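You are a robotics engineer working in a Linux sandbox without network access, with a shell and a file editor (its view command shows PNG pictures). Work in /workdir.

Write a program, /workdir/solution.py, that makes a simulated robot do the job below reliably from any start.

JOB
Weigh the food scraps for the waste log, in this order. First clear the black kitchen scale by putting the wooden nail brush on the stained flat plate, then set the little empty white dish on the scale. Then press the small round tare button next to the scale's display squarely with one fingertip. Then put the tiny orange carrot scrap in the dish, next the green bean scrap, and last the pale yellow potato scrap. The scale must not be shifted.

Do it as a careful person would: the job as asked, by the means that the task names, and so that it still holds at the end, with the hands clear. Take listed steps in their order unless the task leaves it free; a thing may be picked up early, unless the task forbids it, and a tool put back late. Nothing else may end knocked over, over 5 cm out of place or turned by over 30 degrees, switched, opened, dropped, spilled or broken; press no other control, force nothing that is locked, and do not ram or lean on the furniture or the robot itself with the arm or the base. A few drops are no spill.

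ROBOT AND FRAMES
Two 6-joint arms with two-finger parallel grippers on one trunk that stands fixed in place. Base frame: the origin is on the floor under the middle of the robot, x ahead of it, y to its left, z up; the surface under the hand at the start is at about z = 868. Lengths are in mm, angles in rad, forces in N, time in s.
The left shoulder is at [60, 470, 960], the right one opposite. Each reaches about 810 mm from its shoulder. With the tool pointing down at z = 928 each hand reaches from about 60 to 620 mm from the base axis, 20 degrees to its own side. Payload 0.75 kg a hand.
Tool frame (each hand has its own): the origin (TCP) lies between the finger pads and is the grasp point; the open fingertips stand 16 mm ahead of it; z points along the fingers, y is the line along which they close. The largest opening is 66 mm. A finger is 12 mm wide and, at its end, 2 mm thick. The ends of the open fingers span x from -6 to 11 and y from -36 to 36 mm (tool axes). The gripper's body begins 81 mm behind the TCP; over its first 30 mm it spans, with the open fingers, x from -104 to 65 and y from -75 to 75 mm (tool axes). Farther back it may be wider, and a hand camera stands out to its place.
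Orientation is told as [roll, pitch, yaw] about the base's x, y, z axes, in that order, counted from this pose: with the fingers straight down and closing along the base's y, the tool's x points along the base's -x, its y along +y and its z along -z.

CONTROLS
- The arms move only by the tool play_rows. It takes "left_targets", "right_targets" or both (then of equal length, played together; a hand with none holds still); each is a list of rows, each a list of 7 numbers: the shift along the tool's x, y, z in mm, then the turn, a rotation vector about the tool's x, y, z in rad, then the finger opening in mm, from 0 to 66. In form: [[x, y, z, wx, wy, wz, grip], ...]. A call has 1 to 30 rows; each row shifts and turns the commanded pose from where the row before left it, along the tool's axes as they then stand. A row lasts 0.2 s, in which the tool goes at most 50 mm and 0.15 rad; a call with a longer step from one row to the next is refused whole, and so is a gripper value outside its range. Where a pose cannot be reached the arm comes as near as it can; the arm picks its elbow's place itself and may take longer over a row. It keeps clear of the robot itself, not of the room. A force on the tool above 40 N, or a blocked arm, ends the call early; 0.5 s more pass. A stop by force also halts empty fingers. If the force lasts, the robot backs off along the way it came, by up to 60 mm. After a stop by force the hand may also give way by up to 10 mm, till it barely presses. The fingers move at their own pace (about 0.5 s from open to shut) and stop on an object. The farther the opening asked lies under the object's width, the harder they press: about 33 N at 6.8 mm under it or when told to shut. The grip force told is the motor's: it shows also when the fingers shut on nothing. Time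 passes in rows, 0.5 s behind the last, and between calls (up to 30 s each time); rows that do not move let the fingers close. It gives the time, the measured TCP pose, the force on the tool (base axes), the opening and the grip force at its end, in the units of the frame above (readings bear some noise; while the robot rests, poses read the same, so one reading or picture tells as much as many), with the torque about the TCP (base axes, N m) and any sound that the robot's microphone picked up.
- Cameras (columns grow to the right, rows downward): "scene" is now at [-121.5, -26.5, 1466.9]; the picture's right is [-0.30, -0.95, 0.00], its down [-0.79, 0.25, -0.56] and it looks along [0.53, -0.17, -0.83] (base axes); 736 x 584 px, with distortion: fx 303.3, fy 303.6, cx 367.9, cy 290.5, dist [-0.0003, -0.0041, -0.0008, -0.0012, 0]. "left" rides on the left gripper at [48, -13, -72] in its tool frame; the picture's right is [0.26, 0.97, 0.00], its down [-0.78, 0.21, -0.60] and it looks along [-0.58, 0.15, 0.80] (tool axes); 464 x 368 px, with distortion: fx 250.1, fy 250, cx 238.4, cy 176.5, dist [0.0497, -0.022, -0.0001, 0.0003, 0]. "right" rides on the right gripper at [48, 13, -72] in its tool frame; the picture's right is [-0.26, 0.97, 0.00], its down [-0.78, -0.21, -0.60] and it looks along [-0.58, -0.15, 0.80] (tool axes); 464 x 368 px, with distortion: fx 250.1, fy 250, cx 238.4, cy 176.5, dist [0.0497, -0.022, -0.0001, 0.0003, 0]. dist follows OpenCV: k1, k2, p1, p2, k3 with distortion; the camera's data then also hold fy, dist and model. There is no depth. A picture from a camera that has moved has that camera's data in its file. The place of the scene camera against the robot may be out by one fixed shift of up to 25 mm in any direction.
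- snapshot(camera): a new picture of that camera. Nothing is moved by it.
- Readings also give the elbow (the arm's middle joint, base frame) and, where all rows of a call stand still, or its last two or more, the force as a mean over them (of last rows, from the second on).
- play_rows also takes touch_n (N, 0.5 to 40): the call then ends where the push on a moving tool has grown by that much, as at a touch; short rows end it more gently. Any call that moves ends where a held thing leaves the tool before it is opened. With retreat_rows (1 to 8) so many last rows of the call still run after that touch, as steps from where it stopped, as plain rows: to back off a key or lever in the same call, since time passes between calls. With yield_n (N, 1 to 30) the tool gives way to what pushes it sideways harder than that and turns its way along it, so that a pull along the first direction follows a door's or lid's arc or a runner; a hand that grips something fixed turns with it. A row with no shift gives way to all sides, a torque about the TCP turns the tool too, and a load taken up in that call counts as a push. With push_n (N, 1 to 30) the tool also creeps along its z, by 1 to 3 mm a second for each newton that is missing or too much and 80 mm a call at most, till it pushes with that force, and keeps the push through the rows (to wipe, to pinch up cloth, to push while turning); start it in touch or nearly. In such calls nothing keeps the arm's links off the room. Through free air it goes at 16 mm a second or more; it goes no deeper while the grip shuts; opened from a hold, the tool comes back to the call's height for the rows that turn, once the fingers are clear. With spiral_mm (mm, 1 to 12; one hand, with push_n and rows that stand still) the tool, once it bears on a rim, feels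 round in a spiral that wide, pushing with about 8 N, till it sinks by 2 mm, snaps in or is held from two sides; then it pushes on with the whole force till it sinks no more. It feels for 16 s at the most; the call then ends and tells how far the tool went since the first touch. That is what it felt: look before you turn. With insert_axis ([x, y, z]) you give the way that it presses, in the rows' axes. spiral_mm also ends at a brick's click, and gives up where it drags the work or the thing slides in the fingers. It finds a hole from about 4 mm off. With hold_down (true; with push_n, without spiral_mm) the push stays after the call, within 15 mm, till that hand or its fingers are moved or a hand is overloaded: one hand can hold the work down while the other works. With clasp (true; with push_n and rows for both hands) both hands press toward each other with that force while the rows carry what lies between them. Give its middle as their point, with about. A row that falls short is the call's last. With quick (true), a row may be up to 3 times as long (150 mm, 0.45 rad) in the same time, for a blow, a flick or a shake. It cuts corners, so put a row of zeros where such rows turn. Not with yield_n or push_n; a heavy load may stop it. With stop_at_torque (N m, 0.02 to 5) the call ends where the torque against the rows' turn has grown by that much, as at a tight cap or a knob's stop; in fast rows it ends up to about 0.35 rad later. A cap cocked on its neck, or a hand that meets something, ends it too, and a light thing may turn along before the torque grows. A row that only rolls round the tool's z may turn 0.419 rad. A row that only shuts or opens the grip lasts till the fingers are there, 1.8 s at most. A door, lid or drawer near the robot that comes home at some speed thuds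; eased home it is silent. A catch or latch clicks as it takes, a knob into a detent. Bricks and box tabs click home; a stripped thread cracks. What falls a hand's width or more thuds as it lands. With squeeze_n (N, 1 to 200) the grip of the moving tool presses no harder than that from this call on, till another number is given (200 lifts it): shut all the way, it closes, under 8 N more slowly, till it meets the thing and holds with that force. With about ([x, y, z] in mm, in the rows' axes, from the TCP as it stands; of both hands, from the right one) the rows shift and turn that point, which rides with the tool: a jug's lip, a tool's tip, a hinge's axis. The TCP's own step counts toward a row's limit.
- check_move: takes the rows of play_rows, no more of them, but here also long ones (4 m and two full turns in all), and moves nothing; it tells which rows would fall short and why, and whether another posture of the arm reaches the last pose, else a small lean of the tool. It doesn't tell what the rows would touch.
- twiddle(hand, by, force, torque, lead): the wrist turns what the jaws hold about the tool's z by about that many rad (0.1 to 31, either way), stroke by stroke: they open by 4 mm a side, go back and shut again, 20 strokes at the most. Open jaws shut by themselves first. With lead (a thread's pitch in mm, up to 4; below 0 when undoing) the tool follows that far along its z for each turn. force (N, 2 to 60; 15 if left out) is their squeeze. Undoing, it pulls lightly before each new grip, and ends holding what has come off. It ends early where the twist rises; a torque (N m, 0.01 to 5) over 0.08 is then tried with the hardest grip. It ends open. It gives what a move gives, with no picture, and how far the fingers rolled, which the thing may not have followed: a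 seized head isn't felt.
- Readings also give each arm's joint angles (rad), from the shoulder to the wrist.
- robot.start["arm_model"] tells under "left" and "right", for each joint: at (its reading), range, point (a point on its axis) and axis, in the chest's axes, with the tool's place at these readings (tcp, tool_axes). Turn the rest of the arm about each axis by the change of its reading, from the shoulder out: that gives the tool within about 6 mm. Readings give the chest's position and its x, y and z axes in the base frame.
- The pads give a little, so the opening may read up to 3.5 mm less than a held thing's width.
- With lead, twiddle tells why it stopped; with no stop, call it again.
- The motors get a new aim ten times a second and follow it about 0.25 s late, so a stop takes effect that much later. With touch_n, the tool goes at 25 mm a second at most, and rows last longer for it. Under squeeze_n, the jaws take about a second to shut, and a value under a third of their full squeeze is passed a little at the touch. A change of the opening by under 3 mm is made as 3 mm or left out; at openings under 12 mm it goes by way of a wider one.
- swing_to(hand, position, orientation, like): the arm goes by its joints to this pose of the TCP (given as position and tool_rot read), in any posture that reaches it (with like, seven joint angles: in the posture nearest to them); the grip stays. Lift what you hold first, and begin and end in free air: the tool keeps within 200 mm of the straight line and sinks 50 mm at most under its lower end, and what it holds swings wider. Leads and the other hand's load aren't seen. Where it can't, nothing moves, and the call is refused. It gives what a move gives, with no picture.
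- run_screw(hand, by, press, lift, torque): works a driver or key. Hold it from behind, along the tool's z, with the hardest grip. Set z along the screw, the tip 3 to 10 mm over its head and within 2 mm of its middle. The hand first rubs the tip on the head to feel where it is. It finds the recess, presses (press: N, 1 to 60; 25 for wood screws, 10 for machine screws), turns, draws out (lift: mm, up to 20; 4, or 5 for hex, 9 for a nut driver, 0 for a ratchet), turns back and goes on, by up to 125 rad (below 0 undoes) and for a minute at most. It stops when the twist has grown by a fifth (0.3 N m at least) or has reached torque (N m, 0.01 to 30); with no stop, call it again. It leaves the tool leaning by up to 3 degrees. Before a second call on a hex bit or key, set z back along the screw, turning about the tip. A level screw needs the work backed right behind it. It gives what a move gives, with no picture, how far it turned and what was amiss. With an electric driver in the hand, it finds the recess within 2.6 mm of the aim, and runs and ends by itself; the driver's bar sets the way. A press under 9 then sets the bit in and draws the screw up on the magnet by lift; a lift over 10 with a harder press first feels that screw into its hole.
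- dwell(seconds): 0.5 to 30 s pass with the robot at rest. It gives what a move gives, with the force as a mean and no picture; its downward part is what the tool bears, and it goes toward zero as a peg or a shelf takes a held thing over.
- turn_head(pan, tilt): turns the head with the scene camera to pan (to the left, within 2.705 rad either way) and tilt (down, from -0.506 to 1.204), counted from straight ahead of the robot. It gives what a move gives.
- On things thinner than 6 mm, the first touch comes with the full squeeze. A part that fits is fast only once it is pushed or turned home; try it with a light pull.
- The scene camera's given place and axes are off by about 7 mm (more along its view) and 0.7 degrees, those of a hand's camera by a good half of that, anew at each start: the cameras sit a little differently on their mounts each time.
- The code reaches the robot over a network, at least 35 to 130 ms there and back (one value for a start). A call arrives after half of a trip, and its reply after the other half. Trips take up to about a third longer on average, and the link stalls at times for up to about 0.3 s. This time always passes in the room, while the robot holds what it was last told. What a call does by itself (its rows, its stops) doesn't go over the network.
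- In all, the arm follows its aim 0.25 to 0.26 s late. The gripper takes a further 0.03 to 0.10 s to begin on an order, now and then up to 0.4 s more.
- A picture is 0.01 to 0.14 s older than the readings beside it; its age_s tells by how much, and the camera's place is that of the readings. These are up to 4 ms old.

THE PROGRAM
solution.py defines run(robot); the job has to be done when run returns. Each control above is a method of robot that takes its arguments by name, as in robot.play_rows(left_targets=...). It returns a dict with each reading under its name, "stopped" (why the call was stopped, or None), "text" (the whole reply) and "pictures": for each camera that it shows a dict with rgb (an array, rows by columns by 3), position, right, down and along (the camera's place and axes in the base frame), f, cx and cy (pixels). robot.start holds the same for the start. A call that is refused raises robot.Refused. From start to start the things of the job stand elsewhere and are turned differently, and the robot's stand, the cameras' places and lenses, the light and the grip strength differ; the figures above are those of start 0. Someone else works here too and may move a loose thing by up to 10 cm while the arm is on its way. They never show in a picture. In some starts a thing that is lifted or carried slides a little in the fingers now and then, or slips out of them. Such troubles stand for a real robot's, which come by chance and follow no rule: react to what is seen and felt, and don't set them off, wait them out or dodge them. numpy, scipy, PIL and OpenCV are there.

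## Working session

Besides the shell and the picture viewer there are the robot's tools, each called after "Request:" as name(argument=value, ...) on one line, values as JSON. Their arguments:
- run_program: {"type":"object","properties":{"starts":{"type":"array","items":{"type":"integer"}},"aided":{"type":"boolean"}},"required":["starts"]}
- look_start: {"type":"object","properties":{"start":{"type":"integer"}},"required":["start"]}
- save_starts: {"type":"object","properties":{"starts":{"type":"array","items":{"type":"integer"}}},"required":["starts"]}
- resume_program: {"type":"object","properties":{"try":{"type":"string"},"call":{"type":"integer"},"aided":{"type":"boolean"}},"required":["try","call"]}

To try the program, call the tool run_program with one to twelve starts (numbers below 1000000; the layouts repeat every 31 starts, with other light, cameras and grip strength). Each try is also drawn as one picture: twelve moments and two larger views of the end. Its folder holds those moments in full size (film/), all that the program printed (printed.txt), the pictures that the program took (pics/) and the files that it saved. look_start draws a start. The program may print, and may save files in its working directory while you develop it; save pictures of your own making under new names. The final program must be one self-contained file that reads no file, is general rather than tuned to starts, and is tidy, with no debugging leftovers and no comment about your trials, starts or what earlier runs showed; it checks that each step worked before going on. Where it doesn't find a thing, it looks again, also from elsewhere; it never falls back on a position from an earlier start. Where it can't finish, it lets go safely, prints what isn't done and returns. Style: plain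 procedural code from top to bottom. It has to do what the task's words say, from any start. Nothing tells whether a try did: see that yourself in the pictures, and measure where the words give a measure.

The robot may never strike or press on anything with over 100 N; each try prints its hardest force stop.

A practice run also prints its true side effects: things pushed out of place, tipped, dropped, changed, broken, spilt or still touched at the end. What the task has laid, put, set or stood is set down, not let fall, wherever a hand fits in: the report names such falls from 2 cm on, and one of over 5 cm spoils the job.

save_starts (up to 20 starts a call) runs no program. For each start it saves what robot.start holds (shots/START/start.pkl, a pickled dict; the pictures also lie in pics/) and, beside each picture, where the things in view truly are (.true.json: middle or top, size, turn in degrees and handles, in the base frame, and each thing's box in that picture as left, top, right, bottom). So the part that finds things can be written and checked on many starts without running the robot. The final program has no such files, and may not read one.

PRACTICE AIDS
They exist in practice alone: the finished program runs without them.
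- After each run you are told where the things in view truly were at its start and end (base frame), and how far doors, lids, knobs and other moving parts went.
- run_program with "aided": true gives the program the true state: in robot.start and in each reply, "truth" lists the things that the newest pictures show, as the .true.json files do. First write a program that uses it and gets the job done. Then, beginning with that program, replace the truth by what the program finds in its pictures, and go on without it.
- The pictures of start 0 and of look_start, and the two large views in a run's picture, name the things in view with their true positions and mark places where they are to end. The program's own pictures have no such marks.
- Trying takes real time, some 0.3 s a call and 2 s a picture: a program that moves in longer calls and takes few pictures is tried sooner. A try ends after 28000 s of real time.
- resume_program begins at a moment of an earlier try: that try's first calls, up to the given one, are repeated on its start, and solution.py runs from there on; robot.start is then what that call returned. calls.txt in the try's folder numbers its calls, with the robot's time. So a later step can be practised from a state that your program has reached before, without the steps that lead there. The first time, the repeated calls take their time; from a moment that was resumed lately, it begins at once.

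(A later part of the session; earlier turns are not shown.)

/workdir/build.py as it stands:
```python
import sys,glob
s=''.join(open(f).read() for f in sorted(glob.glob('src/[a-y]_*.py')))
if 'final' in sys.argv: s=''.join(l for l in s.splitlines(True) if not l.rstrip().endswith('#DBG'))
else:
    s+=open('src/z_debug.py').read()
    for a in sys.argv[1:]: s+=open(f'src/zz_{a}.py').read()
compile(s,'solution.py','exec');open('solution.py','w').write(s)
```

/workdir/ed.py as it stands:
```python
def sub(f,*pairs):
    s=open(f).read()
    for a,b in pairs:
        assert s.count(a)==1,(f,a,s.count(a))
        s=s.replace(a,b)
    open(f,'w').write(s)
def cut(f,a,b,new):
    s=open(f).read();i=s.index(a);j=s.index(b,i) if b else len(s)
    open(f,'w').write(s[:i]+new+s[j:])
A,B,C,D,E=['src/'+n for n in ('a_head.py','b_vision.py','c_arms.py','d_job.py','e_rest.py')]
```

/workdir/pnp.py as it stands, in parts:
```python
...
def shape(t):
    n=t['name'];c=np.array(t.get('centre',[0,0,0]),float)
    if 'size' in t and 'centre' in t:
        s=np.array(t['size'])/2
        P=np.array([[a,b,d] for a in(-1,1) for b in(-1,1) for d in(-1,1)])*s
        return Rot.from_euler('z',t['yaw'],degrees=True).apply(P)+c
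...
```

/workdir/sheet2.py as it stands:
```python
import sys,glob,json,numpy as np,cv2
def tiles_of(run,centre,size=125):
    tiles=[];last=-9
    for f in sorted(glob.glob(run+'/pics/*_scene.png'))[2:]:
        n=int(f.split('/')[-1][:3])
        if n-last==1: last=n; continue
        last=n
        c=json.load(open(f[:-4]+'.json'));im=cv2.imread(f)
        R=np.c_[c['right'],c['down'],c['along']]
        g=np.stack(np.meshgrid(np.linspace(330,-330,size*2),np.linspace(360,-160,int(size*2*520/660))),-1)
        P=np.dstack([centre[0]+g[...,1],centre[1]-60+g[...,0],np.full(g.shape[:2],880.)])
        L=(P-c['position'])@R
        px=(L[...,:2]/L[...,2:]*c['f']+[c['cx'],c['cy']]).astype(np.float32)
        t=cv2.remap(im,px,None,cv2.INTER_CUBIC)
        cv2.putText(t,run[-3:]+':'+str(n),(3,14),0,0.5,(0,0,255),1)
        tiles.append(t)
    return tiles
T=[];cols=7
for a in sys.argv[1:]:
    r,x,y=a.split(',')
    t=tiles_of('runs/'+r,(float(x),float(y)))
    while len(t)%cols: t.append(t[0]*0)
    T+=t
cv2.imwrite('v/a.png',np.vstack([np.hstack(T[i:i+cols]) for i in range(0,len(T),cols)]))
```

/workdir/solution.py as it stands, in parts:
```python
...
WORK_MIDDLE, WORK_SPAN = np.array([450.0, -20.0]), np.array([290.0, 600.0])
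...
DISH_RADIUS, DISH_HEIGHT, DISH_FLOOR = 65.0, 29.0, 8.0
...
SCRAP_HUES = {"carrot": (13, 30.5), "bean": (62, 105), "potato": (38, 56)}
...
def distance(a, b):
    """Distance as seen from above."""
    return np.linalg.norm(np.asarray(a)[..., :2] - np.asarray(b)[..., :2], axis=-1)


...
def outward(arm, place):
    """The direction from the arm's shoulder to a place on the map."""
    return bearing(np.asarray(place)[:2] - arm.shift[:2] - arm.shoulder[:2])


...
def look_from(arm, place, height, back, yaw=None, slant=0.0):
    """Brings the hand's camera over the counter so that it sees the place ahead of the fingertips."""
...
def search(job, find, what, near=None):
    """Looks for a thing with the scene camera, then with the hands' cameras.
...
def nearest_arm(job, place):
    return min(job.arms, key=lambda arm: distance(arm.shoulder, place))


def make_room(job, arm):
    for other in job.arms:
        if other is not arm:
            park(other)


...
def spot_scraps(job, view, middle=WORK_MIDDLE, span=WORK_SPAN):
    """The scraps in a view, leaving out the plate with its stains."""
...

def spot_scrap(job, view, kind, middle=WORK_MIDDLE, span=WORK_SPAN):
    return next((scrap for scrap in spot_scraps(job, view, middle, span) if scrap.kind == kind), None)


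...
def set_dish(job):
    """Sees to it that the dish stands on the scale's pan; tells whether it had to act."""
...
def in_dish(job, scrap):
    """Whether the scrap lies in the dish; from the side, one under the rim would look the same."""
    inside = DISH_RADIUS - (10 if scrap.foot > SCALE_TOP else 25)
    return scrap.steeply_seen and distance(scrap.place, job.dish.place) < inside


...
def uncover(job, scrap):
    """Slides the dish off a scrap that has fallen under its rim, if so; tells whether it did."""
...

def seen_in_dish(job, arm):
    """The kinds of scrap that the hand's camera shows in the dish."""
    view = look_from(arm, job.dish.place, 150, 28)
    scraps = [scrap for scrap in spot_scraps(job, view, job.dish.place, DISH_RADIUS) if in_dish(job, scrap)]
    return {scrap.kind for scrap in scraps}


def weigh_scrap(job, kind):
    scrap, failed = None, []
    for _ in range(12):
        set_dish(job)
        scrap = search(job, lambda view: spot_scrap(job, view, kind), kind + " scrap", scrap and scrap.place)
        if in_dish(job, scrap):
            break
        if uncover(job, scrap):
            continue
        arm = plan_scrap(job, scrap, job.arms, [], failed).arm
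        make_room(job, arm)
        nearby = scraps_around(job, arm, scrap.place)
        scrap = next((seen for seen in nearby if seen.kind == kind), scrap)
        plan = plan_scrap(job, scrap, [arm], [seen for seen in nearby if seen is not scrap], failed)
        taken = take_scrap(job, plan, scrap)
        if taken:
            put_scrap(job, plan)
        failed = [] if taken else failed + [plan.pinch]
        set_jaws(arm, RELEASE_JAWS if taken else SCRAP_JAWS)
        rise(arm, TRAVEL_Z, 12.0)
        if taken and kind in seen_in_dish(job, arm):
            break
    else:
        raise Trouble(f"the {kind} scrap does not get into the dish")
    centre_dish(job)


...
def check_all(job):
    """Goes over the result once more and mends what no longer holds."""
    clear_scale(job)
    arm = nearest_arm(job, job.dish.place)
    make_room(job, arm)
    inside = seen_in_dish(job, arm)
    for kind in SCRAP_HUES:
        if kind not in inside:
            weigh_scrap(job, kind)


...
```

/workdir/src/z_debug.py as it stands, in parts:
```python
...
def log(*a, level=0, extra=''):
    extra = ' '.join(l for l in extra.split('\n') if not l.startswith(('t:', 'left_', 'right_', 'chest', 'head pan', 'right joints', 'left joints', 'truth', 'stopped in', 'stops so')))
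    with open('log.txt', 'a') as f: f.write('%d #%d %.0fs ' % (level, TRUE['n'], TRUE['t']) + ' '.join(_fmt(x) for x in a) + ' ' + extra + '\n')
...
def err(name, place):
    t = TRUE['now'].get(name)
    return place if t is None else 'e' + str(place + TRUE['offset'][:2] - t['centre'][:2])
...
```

```bash
cd /workdir && cat > /tmp/x.py <<'EOF'
from ed import *
sub(D,('''def spot_scrap(job, view, kind, middle=WORK_MIDDLE, span=WORK_SPAN):
    return next((scrap for scrap in spot_scraps(job, view, middle, span) if scrap.kind == kind), None)
''','''def spot_scrap(job, view, kind, middle=WORK_MIDDLE, span=WORK_SPAN, mistaken=()):
    """The scrap of this kind, leaving out the places where something else was mistaken for it."""
    return next((scrap for scrap in spot_scraps(job, view, middle, span)
                 if scrap.kind == kind and all(distance(scrap.place, place) > 8 for place in mistaken)), None)
'''))
cut(E,"def seen_in_dish(job, arm):","        if uncover(job, scrap):",'''def missing_from_dish(job, arm, kinds):
    """Those of these scraps that the hand's camera does not show in the dish, from either of two places."""
    make_room(job, arm)
    for height, back, turned in ((150, 28, 0.5), (120, 20, 1.0)):
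        view = look_from(arm, job.dish.place, height, back, turned * outward(arm, job.dish.place))
        inside = [scrap.kind for scrap in spot_scraps(job, view, job.dish.place, DISH_RADIUS) if in_dish(job, scrap)]
        log('in dish', inside)  #DBG
        kinds = [kind for kind in kinds if kind not in inside]
        if not kinds:
            break
    return kinds


def weigh_scrap(job, kind):
    """Gets one scrap into the dish. Glare can falsify colours from afar, so only a close look settles its kind."""
    scrap, failed, mistaken = None, [], []
    for _ in range(14):
        set_dish(job)
        scrap = search(job, lambda view: spot_scrap(job, view, kind, mistaken=mistaken), kind + " scrap",
                       scrap and scrap.place)
        log('scraps', kind, err(kind + ' scrap', scrap.place), scrap.strength, np.degrees(scrap.yaw))  #DBG
        if in_dish(job, scrap):
            if not missing_from_dish(job, nearest_arm(job, job.dish.place), [kind]):
                break
            mistaken.append(scrap.place)
            continue
''')
sub(E,('''        scrap = next((seen for seen in nearby if seen.kind == kind), scrap)
''','''        if all(seen.kind != kind for seen in nearby) and any(distance(seen.place, scrap.place) < 20 for seen in nearby):
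            mistaken.append(scrap.place)
            continue
        scrap = next((seen for seen in nearby if seen.kind == kind), scrap)
'''),
("        if taken and kind in seen_in_dish(job, arm):","        if taken and not missing_from_dish(job, arm, [kind]):"),
('''    arm = nearest_arm(job, job.dish.place)
    make_room(job, arm)
    inside = seen_in_dish(job, arm)
    for kind in SCRAP_HUES:
        if kind not in inside:
            weigh_scrap(job, kind)
''','''    for kind in missing_from_dish(job, nearest_arm(job, job.dish.place), list(SCRAP_HUES)):
        weigh_scrap(job, kind)
'''))
EOF
PYTHONPATH=.:$PYTHONPATH python3 /tmp/x.py && python3 build.py final && python3 /tmp/unused.py; awk 'length>120{print FILENAME": "FNR": "length}' solution.py; grep -n seen_in_dish src/*; python3 sheet2.py 032_start789,319,55 032_start211,377,-25 && python3 - <<'EOF'
import cv2,numpy as np,glob
im=cv2.imread('v/a.png');h=196
t=[im[i*h:(i+1)*h,j*250:(j+1)*250] for i in range(im.shape[0]//h) for j in range(7)]
t=[x for x in t if x.mean()>5]
for r in ('124','126','211','320'):
    f=[f for f in sorted(glob.glob(f'runs/032_start{r}/pics/*.png')) if 'scene' not in f][-1]
    x=cv2.resize(cv2.imread(f),(250,196),interpolation=cv2.INTER_AREA);cv2.putText(x,r+' last hand',(3,14),0,0.5,(0,0,255),1);t.append(x)
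while len(t)%7:t.append(t[0]*0)
cv2.imwrite('v/a.png',np.vstack([np.hstack(t[i:i+7]) for i in range(0,len(t),7)]))
EOF
```

```text
unused top ['run']
unused attrs set()
```

View /workdir/v/a.png

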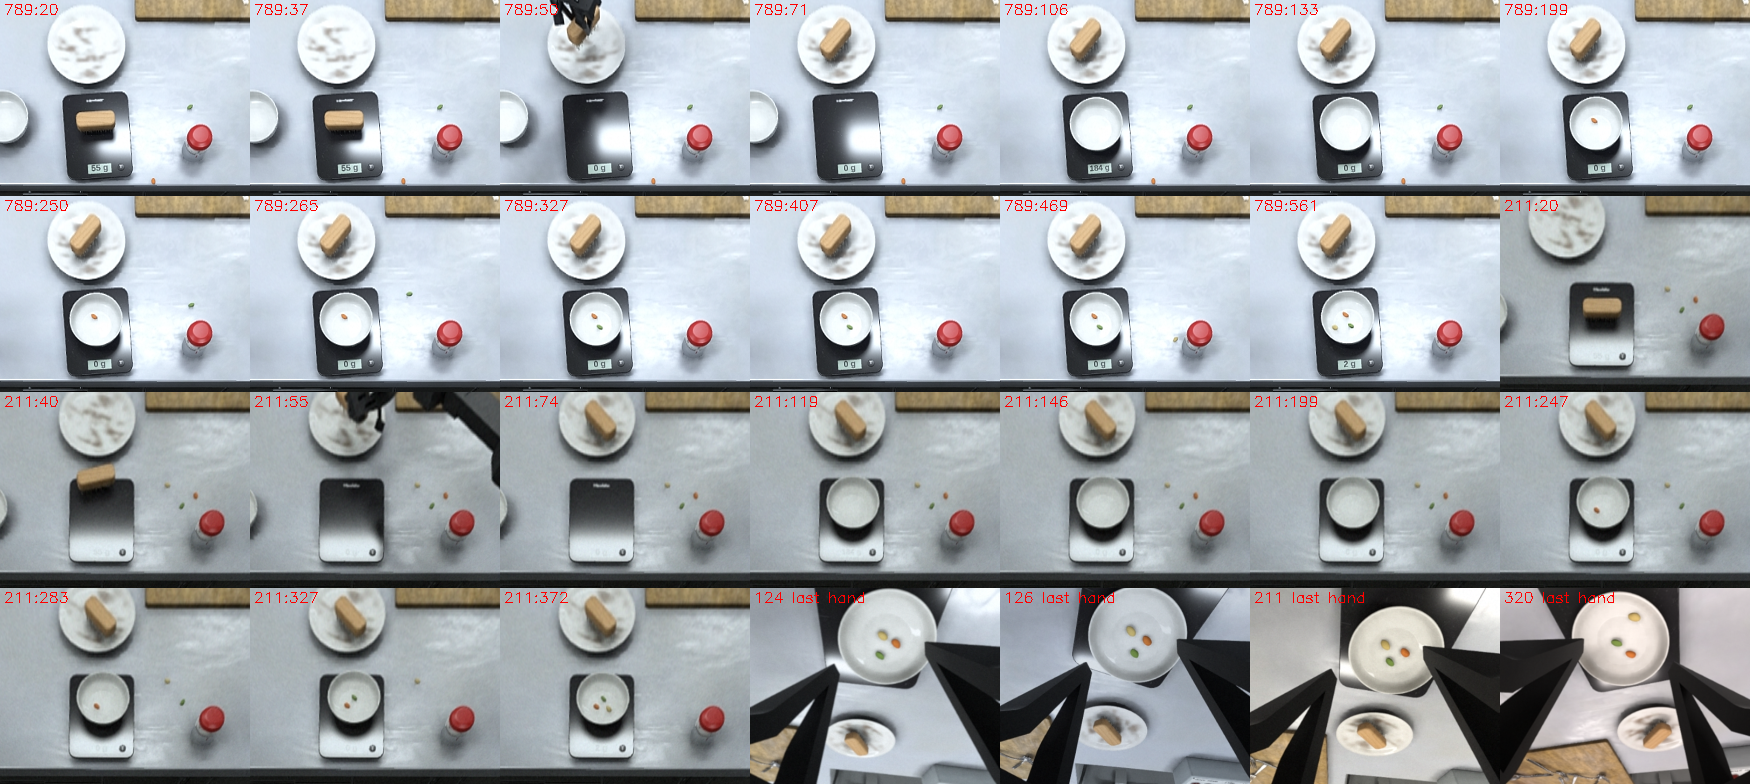

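Request:
run_program(starts=[147], aided=false)

```text
start 147: the program ran to its end; ended at 743 s after 411 calls; force stops 0; side effects: none; picture: runs/033_start147/film.png
truly, at the start (base frame, mm): nail brush middle [315.0, -99.0, 903.0], turned -86.0 degrees; used plate middle [583.0, -85.0, 878.0], turned 177.0 degrees; tablet dish middle [416.0, 121.0, 883.0], turned -158.0 degrees; kitchen scale pan top [315.0, -99.0, 886.0], turned -86.0 degrees; kitchen scale tare button middle [215.0, -161.0, 887.0], slid to -0.0 (shut 0.0, open 2.0); carrot scrap middle [371.0, -311.0, 871.0], turned 129.0 degrees; bean scrap middle [413.0, -293.0, 871.0], turned -28.0 degrees; potato scrap middle [443.0, -405.0, 871.0], turned -124.0 degrees; kitchen scale middle [297.0, -100.0, 877.0], turned -86.0 degrees; dial middle [290.0, -385.0, 916.0], turned to 0.0 degrees (shut 0.0, open 355.0); kitchen timer middle [290.0, -385.0, 885.0], turned -90.0 degrees; top bench drawer unit drawer middle [468.0, 150.0, 744.0], slid to 0.0 (shut 0.0, open 475.0)
truly, at the end (base frame, mm): nail brush middle [581.0, -87.0, 891.0], turned -144.0 degrees; used plate middle [583.0, -85.0, 878.0], turned 177.0 degrees; tablet dish middle [327.0, -104.0, 901.0], turned -179.0 degrees; kitchen scale pan top [315.0, -99.0, 886.0], turned -86.0 degrees; kitchen scale tare button middle [215.0, -161.0, 887.0], slid to -0.0 (shut 0.0, open 2.0); carrot scrap middle [318.0, -87.0, 897.0], turned -125.0 degrees; bean scrap middle [341.0, -106.0, 897.0], turned 51.0 degrees; potato scrap middle [316.0, -118.0, 897.0], turned -129.0 degrees; kitchen scale middle [297.0, -100.0, 877.0], turned -86.0 degrees; dial middle [290.0, -385.0, 916.0], turned to 0.0 degrees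 (shut 0.0, open 355.0); kitchen timer middle [290.0, -385.0, 885.0], turned -90.0 degrees
truly, parts that move: kitchen scale tare button slides from 0 (shut) to 2 (open) mm: -0 at the start, -0 to 2 on the way, -0 at the end; dial turns from 0 (shut) to 355 (open) degrees: 0 at the start, 0 to 0 on the way, 0 at the end; top bench drawer unit drawer slides from 0 (shut) to 475 (open) mm: 0 at the start, 0 to 0 on the way, 0 at the end; second bench drawer unit drawer slides from 0 (shut) to 475 (open) mm: 0 at the start, 0 to 0 on the way, 0 at the end; red stop button slides from 0 (shut) to 4 (open) mm: -0 at the start, -0 to -0 on the way, -0 at the end; green wash button slides from 0 (shut) to 4 (open) mm: -0 at the start, -0 to -0 on the way, -0 at the end; belt switch turns from 0 (shut) to 50 (open) degrees: 0 at the start, 0 to 0 on the way, 0 at the end; main switch turns from 0 (shut) to 90 (open) degrees: 0 at the start, 0 to 0 on the way, 0 at the end
Done: the brush is on the plate, the scale is tared and the three scraps are in the dish.
```

Request:
save_starts(starts=[1000,1001,1002,1003,1004,1005,1006,1007,1008,1009,1010,1011,1012,1013,1014,1015,1016,1017,1018,1019])

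```text
shots/1000: start.pkl, pics/000_scene.true.json, pics/000_right.true.json, pics/000_left.true.json
shots/1001: start.pkl, pics/000_scene.true.json, pics/000_right.true.json, pics/000_left.true.json
shots/1002: start.pkl, pics/000_scene.true.json, pics/000_right.true.json, pics/000_left.true.json
shots/1003: start.pkl, pics/000_scene.true.json, pics/000_right.true.json, pics/000_left.true.json
shots/1004: start.pkl, pics/000_scene.true.json, pics/000_right.true.json, pics/000_left.true.json
shots/1005: start.pkl, pics/000_scene.true.json, pics/000_right.true.json, pics/000_left.true.json
shots/1006: start.pkl, pics/000_scene.true.json, pics/000_right.true.json, pics/000_left.true.json
shots/1007: start.pkl, pics/000_scene.true.json, pics/000_right.true.json, pics/000_left.true.json
shots/1008: start.pkl, pics/000_scene.true.json, pics/000_right.true.json, pics/000_left.true.json
shots/1009: start.pkl, pics/000_scene.true.json, pics/000_right.true.json, pics/000_left.true.json
shots/1010: start.pkl, pics/000_scene.true.json, pics/000_right.true.json, pics/000_left.true.json
shots/1011: start.pkl, pics/000_scene.true.json, pics/000_right.true.json, pics/000_left.true.json
shots/1012: start.pkl, pics/000_scene.true.json, pics/000_right.true.json, pics/000_left.true.json
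shots/1013: start.pkl, pics/000_scene.true.json, pics/000_right.true.json, pics/000_left.true.json
shots/1014: start.pkl, pics/000_scene.true.json, pics/000_right.true.json, pics/000_left.true.json
shots/1015: start.pkl, pics/000_scene.true.json, pics/000_right.true.json, pics/000_left.true.json
shots/1016: start.pkl, pics/000_scene.true.json, pics/000_right.true.json, pics/000_left.true.json
shots/1017: start.pkl, pics/000_scene.true.json, pics/000_right.true.json, pics/000_left.true.json
shots/1018: start.pkl, pics/000_scene.true.json, pics/000_right.true.json, pics/000_left.true.json
shots/1019: start.pkl, pics/000_scene.true.json, pics/000_right.true.json, pics/000_left.true.json
```

```bash
cd /workdir && cp solution.py /tmp/s.py && python3 build.py final && cmp solution.py /tmp/s.py && cmp solution.py runs/033_start147/solution.py && echo same && cp solution.py final_v3.py; ls shots | sort -n | tr '\n' ' '; cat > screen.py <<'EOF'
import glob,sys,numpy as np,cv2,re
def stats(f):
    im=cv2.imread(f).astype(np.float32);g=im.mean(2)
    hi=im.max(2);lo=im.min(2);br=(g>np.percentile(g,70))&(hi<250)&(hi-lo<.3*hi)
    cast=np.median(im[br]/im[br].mean(1,keepdims=True),0) if br.sum()>100 else np.ones(3)
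    b=cv2.GaussianBlur(g,(0,0),1.0);b2=cv2.GaussianBlur(g,(0,0),2.5)
    e=np.abs(b-b2);m=e>np.percentile(e,97)
    noise=np.median(np.abs(g-cv2.blur(g,(3,3)))[(g>30)&(g<235)])
    return dict(clip=(hi>=252).mean(),p85=np.percentile(g,85),cast=np.abs(cast-1).max(),sharp=np.abs(g-b)[m].mean()/e[m].mean(),noise=noise)
rows={}
for d in glob.glob('shots/*')+glob.glob('runs/02[5-9]_start*')+glob.glob('runs/03*_start*'):
    n=int(re.findall(r'\d+',d)[-1])
    if glob.glob(d+'/pics/000_scene.png') and (n not in rows or d.startswith('runs')):
        rows[n]=(d.startswith('runs'),{c:stats(f'{d}/pics/000_{c}.png') for c in ('scene','left','right')})
for c in ('scene','left','right'):
    for k,s in (('clip',-1),('p85',1),('cast',-1),('sharp',1),('noise',-1)):
        o=sorted(rows,key=lambda n:s*rows[n][1][c][k])[:6]
        print(c,k,' '.join(f"{n}{'r' if rows[n][0] else ''}:{rows[n][1][c][k]:.2f}" for n in o),'med %.2f'%np.median([r[1][c][k] for r in rows.values()]))
EOF
echo; python3 screen.py
```

```text
same
0 1 2 3 4 5 6 7 8 9 10 11 12 13 14 15 16 17 18 19 20 21 22 23 24 25 26 27 28 29 30 31 32 33 34 35 36 37 38 39 1000 1001 1002 1003 1004 1005 1006 1007 1008 1009 1010 1011 1012 1013 1014 1015 1016 1017 1018 1019 
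scene clip 147r:0.27 118r:0.20 39r:0.09 41r:0.06 101r:0.06 40r:0.05 med 0.00
scene p85 1002:114.33 1010:145.33 121r:146.33 115r:149.67 53r:153.67 37r:157.33 med 189.33
scene cast 40r:0.13 1:0.10 7:0.07 3:0.07 6:0.07 26:0.07 med 0.03
scene sharp 1012:0.47 41r:0.47 57r:0.48 63r:0.48 11:0.48 50r:0.48 med 0.53
scene noise 39r:1.56 35r:1.52 7:1.52 1011:1.48 455r:1.48 14r:1.48 med 0.89
left clip 1002:0.20 116r:0.19 1:0.18 8:0.13 64r:0.12 147r:0.12 med 0.01
left p85 7:134.33 38r:146.00 0:149.67 122r:159.67 100r:162.00 31r:166.67 med 206.33
left cast 32r:0.09 52r:0.08 56r:0.08 6:0.08 38r:0.07 10r:0.07 med 0.02
left sharp 102r:0.40 40r:0.41 14r:0.41 121r:0.41 39r:0.42 10r:0.42 med 0.48
left noise 1000:1.48 32r:1.44 43r:1.44 3:1.41 1005:1.41 1010:1.41 med 0.78
right clip 25:0.16 55r:0.14 1013:0.14 1012:0.13 1011:0.10 129r:0.10 med 0.00
right p85 0:163.67 54r:169.67 10r:172.00 1018:173.00 35r:173.67 5r:177.00 med 205.00
right cast 19:0.08 4:0.07 59r:0.07 6:0.07 25:0.07 33r:0.07 med 0.02
right sharp 62r:0.38 15:0.39 41r:0.39 13:0.39 26:0.40 11:0.40 med 0.48
right noise 1019:1.48 8:1.44 15:1.41 122r:1.41 116r:1.41 39r:1.37 med 0.81
```

Request:
save_starts(starts=[1020,1021,1022,1023,1024,1025,1026,1027,1028,1029,1030,1031,1032,1033,1034,1035,1036,1037,1038,1039])

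```text
shots/1020: start.pkl, pics/000_scene.true.json, pics/000_right.true.json, pics/000_left.true.json
shots/1021: start.pkl, pics/000_scene.true.json, pics/000_right.true.json, pics/000_left.true.json
shots/1022: start.pkl, pics/000_scene.true.json, pics/000_right.true.json, pics/000_left.true.json
shots/1023: start.pkl, pics/000_scene.true.json, pics/000_right.true.json, pics/000_left.true.json
shots/1024: start.pkl, pics/000_scene.true.json, pics/000_right.true.json, pics/000_left.true.json
shots/1025: start.pkl, pics/000_scene.true.json, pics/000_right.true.json, pics/000_left.true.json
shots/1026: start.pkl, pics/000_scene.true.json, pics/000_right.true.json, pics/000_left.true.json
shots/1027: start.pkl, pics/000_scene.true.json, pics/000_right.true.json, pics/000_left.true.json
shots/1028: start.pkl, pics/000_scene.true.json, pics/000_right.true.json, pics/000_left.true.json
shots/1029: start.pkl, pics/000_scene.true.json, pics/000_right.true.json, pics/000_left.true.json
shots/1030: start.pkl, pics/000_scene.true.json, pics/000_right.true.json, pics/000_left.true.json
shots/1031: start.pkl, pics/000_scene.true.json, pics/000_right.true.json, pics/000_left.true.json
shots/1032: start.pkl, pics/000_scene.true.json, pics/000_right.true.json, pics/000_left.true.json
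shots/1033: start.pkl, pics/000_scene.true.json, pics/000_right.true.json, pics/000_left.true.json
shots/1034: start.pkl, pics/000_scene.true.json, pics/000_right.true.json, pics/000_left.true.json
shots/1035: start.pkl, pics/000_scene.true.json, pics/000_right.true.json, pics/000_left.true.json
shots/1036: start.pkl, pics/000_scene.true.json, pics/000_right.true.json, pics/000_left.true.json
shots/1037: start.pkl, pics/000_scene.true.json, pics/000_right.true.json, pics/000_left.true.json
shots/1038: start.pkl, pics/000_scene.true.json, pics/000_right.true.json, pics/000_left.true.json
shots/1039: start.pkl, pics/000_scene.true.json, pics/000_right.true.json, pics/000_left.true.json
```

Request:
save_starts(starts=[1040,1041,1042,1043,1044,1045,1046,1047,1048,1049,1050,1051,1052,1053,1054,1055,1056,1057,1058,1059])

```text
shots/1040: start.pkl, pics/000_scene.true.json, pics/000_right.true.json, pics/000_left.true.json
shots/1041: start.pkl, pics/000_scene.true.json, pics/000_right.true.json, pics/000_left.true.json
shots/1042: start.pkl, pics/000_scene.true.json, pics/000_right.true.json, pics/000_left.true.json
shots/1043: start.pkl, pics/000_scene.true.json, pics/000_right.true.json, pics/000_left.true.json
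shots/1044: start.pkl, pics/000_scene.true.json, pics/000_right.true.json, pics/000_left.true.json
shots/1045: start.pkl, pics/000_scene.true.json, pics/000_right.true.json, pics/000_left.true.json
shots/1046: start.pkl, pics/000_scene.true.json, pics/000_right.true.json, pics/000_left.true.json
shots/1047: start.pkl, pics/000_scene.true.json, pics/000_right.true.json, pics/000_left.true.json
shots/1048: start.pkl, pics/000_scene.true.json, pics/000_right.true.json, pics/000_left.true.json
shots/1049: start.pkl, pics/000_scene.true.json, pics/000_right.true.json, pics/000_left.true.json
shots/1050: start.pkl, pics/000_scene.true.json, pics/000_right.true.json, pics/000_left.true.json
shots/1051: start.pkl, pics/000_scene.true.json, pics/000_right.true.json, pics/000_left.true.json
shots/1052: start.pkl, pics/000_scene.true.json, pics/000_right.true.json, pics/000_left.true.json
shots/1053: start.pkl, pics/000_scene.true.json, pics/000_right.true.json, pics/000_left.true.json
shots/1054: start.pkl, pics/000_scene.true.json, pics/000_right.true.json, pics/000_left.true.json
shots/1055: start.pkl, pics/000_scene.true.json, pics/000_right.true.json, pics/000_left.true.json
shots/1056: start.pkl, pics/000_scene.true.json, pics/000_right.true.json, pics/000_left.true.json
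shots/1057: start.pkl, pics/000_scene.true.json, pics/000_right.true.json, pics/000_left.true.json
shots/1058: start.pkl, pics/000_scene.true.json, pics/000_right.true.json, pics/000_left.true.json
shots/1059: start.pkl, pics/000_scene.true.json, pics/000_right.true.json, pics/000_left.true.json
```

Request:
save_starts(starts=[1060,1061,1062,1063,1064,1065,1066,1067,1068,1069,1070,1071,1072,1073,1074,1075,1076,1077,1078,1079])

```text
shots/1060: start.pkl, pics/000_scene.true.json, pics/000_right.true.json, pics/000_left.true.json
shots/1061: start.pkl, pics/000_scene.true.json, pics/000_right.true.json, pics/000_left.true.json
shots/1062: start.pkl, pics/000_scene.true.json, pics/000_right.true.json, pics/000_left.true.json
shots/1063: start.pkl, pics/000_scene.true.json, pics/000_right.true.json, pics/000_left.true.json
shots/1064: start.pkl, pics/000_scene.true.json, pics/000_right.true.json, pics/000_left.true.json
shots/1065: start.pkl, pics/000_scene.true.json, pics/000_right.true.json, pics/000_left.true.json
shots/1066: start.pkl, pics/000_scene.true.json, pics/000_right.true.json, pics/000_left.true.json
shots/1067: start.pkl, pics/000_scene.true.json, pics/000_right.true.json, pics/000_left.true.json
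shots/1068: start.pkl, pics/000_scene.true.json, pics/000_right.true.json, pics/000_left.true.json
shots/1069: start.pkl, pics/000_scene.true.json, pics/000_right.true.json, pics/000_left.true.json
shots/1070: start.pkl, pics/000_scene.true.json, pics/000_right.true.json, pics/000_left.true.json
shots/1071: start.pkl, pics/000_scene.true.json, pics/000_right.true.json, pics/000_left.true.json
shots/1072: start.pkl, pics/000_scene.true.json, pics/000_right.true.json, pics/000_left.true.json
shots/1073: start.pkl, pics/000_scene.true.json, pics/000_right.true.json, pics/000_left.true.json
shots/1074: start.pkl, pics/000_scene.true.json, pics/000_right.true.json, pics/000_left.true.json
shots/1075: start.pkl, pics/000_scene.true.json, pics/000_right.true.json, pics/000_left.true.json
shots/1076: start.pkl, pics/000_scene.true.json, pics/000_right.true.json, pics/000_left.true.json
shots/1077: start.pkl, pics/000_scene.true.json, pics/000_right.true.json, pics/000_left.true.json
shots/1078: start.pkl, pics/000_scene.true.json, pics/000_right.true.json, pics/000_left.true.json
shots/1079: start.pkl, pics/000_scene.true.json, pics/000_right.true.json, pics/000_left.true.json
```

Request:
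save_starts(starts=[1080,1081,1082,1083,1084,1085,1086,1087,1088,1089,1090,1091,1092,1093,1094,1095,1096,1097,1098,1099])

```text
shots/1080: start.pkl, pics/000_scene.true.json, pics/000_right.true.json, pics/000_left.true.json
shots/1081: start.pkl, pics/000_scene.true.json, pics/000_right.true.json, pics/000_left.true.json
shots/1082: start.pkl, pics/000_scene.true.json, pics/000_right.true.json, pics/000_left.true.json
shots/1083: start.pkl, pics/000_scene.true.json, pics/000_right.true.json, pics/000_left.true.json
shots/1084: start.pkl, pics/000_scene.true.json, pics/000_right.true.json, pics/000_left.true.json
shots/1085: start.pkl, pics/000_scene.true.json, pics/000_right.true.json, pics/000_left.true.json
shots/1086: start.pkl, pics/000_scene.true.json, pics/000_right.true.json, pics/000_left.true.json
shots/1087: start.pkl, pics/000_scene.true.json, pics/000_right.true.json, pics/000_left.true.json
shots/1088: start.pkl, pics/000_scene.true.json, pics/000_right.true.json, pics/000_left.true.json
shots/1089: start.pkl, pics/000_scene.true.json, pics/000_right.true.json, pics/000_left.true.json
shots/1090: start.pkl, pics/000_scene.true.json, pics/000_right.true.json, pics/000_left.true.json
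shots/1091: start.pkl, pics/000_scene.true.json, pics/000_right.true.json, pics/000_left.true.json
shots/1092: start.pkl, pics/000_scene.true.json, pics/000_right.true.json, pics/000_left.true.json
shots/1093: start.pkl, pics/000_scene.true.json, pics/000_right.true.json, pics/000_left.true.json
shots/1094: start.pkl, pics/000_scene.true.json, pics/000_right.true.json, pics/000_left.true.json
shots/1095: start.pkl, pics/000_scene.true.json, pics/000_right.true.json, pics/000_left.true.json
shots/1096: start.pkl, pics/000_scene.true.json, pics/000_right.true.json, pics/000_left.true.json
shots/1097: start.pkl, pics/000_scene.true.json, pics/000_right.true.json, pics/000_left.true.json
shots/1098: start.pkl, pics/000_scene.true.json, pics/000_right.true.json, pics/000_left.true.json
shots/1099: start.pkl, pics/000_scene.true.json, pics/000_right.true.json, pics/000_left.true.json
```

```bash
cd /workdir && python3 screen.py
```

```text
scene clip 147r:0.27 1097:0.20 118r:0.20 1048:0.13 1078:0.10 39r:0.09 med 0.00
scene p85 1002:114.33 1010:145.33 121r:146.33 115r:149.67 53r:153.67 37r:157.33 med 189.00
scene cast 40r:0.13 1:0.10 1075:0.09 1050:0.09 1048:0.09 1081:0.08 med 0.02
scene sharp 1012:0.47 41r:0.47 1037:0.48 57r:0.48 63r:0.48 11:0.48 med 0.53
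scene noise 1061:1.59 39r:1.56 35r:1.52 7:1.52 1011:1.48 455r:1.48 med 0.89
left clip 1048:0.22 1002:0.20 116r:0.19 1:0.18 1096:0.17 1056:0.15 med 0.01
left p85 7:134.33 38r:146.00 0:149.67 122r:159.67 100r:162.00 31r:166.67 med 206.33
left cast 1041:0.15 1050:0.10 32r:0.09 52r:0.08 56r:0.08 6:0.08 med 0.02
left sharp 1095:0.38 1021:0.39 102r:0.40 1084:0.40 1034:0.40 1096:0.41 med 0.48
left noise 1000:1.48 32r:1.44 43r:1.44 1076:1.44 3:1.41 1005:1.41 med 0.78
right clip 1076:0.24 25:0.16 55r:0.14 1013:0.14 1012:0.13 1061:0.13 med 0.00
right p85 0:163.67 1025:165.33 1056:167.00 1040:169.00 54r:169.67 10r:172.00 med 204.00
right cast 1042:0.08 1088:0.08 19:0.08 4:0.07 59r:0.07 6:0.07 med 0.02
right sharp 62r:0.38 15:0.39 41r:0.39 1091:0.39 13:0.39 26:0.40 med 0.48
right noise 1032:1.52 1019:1.48 8:1.44 1093:1.44 1078:1.41 15:1.41 med 0.81
```

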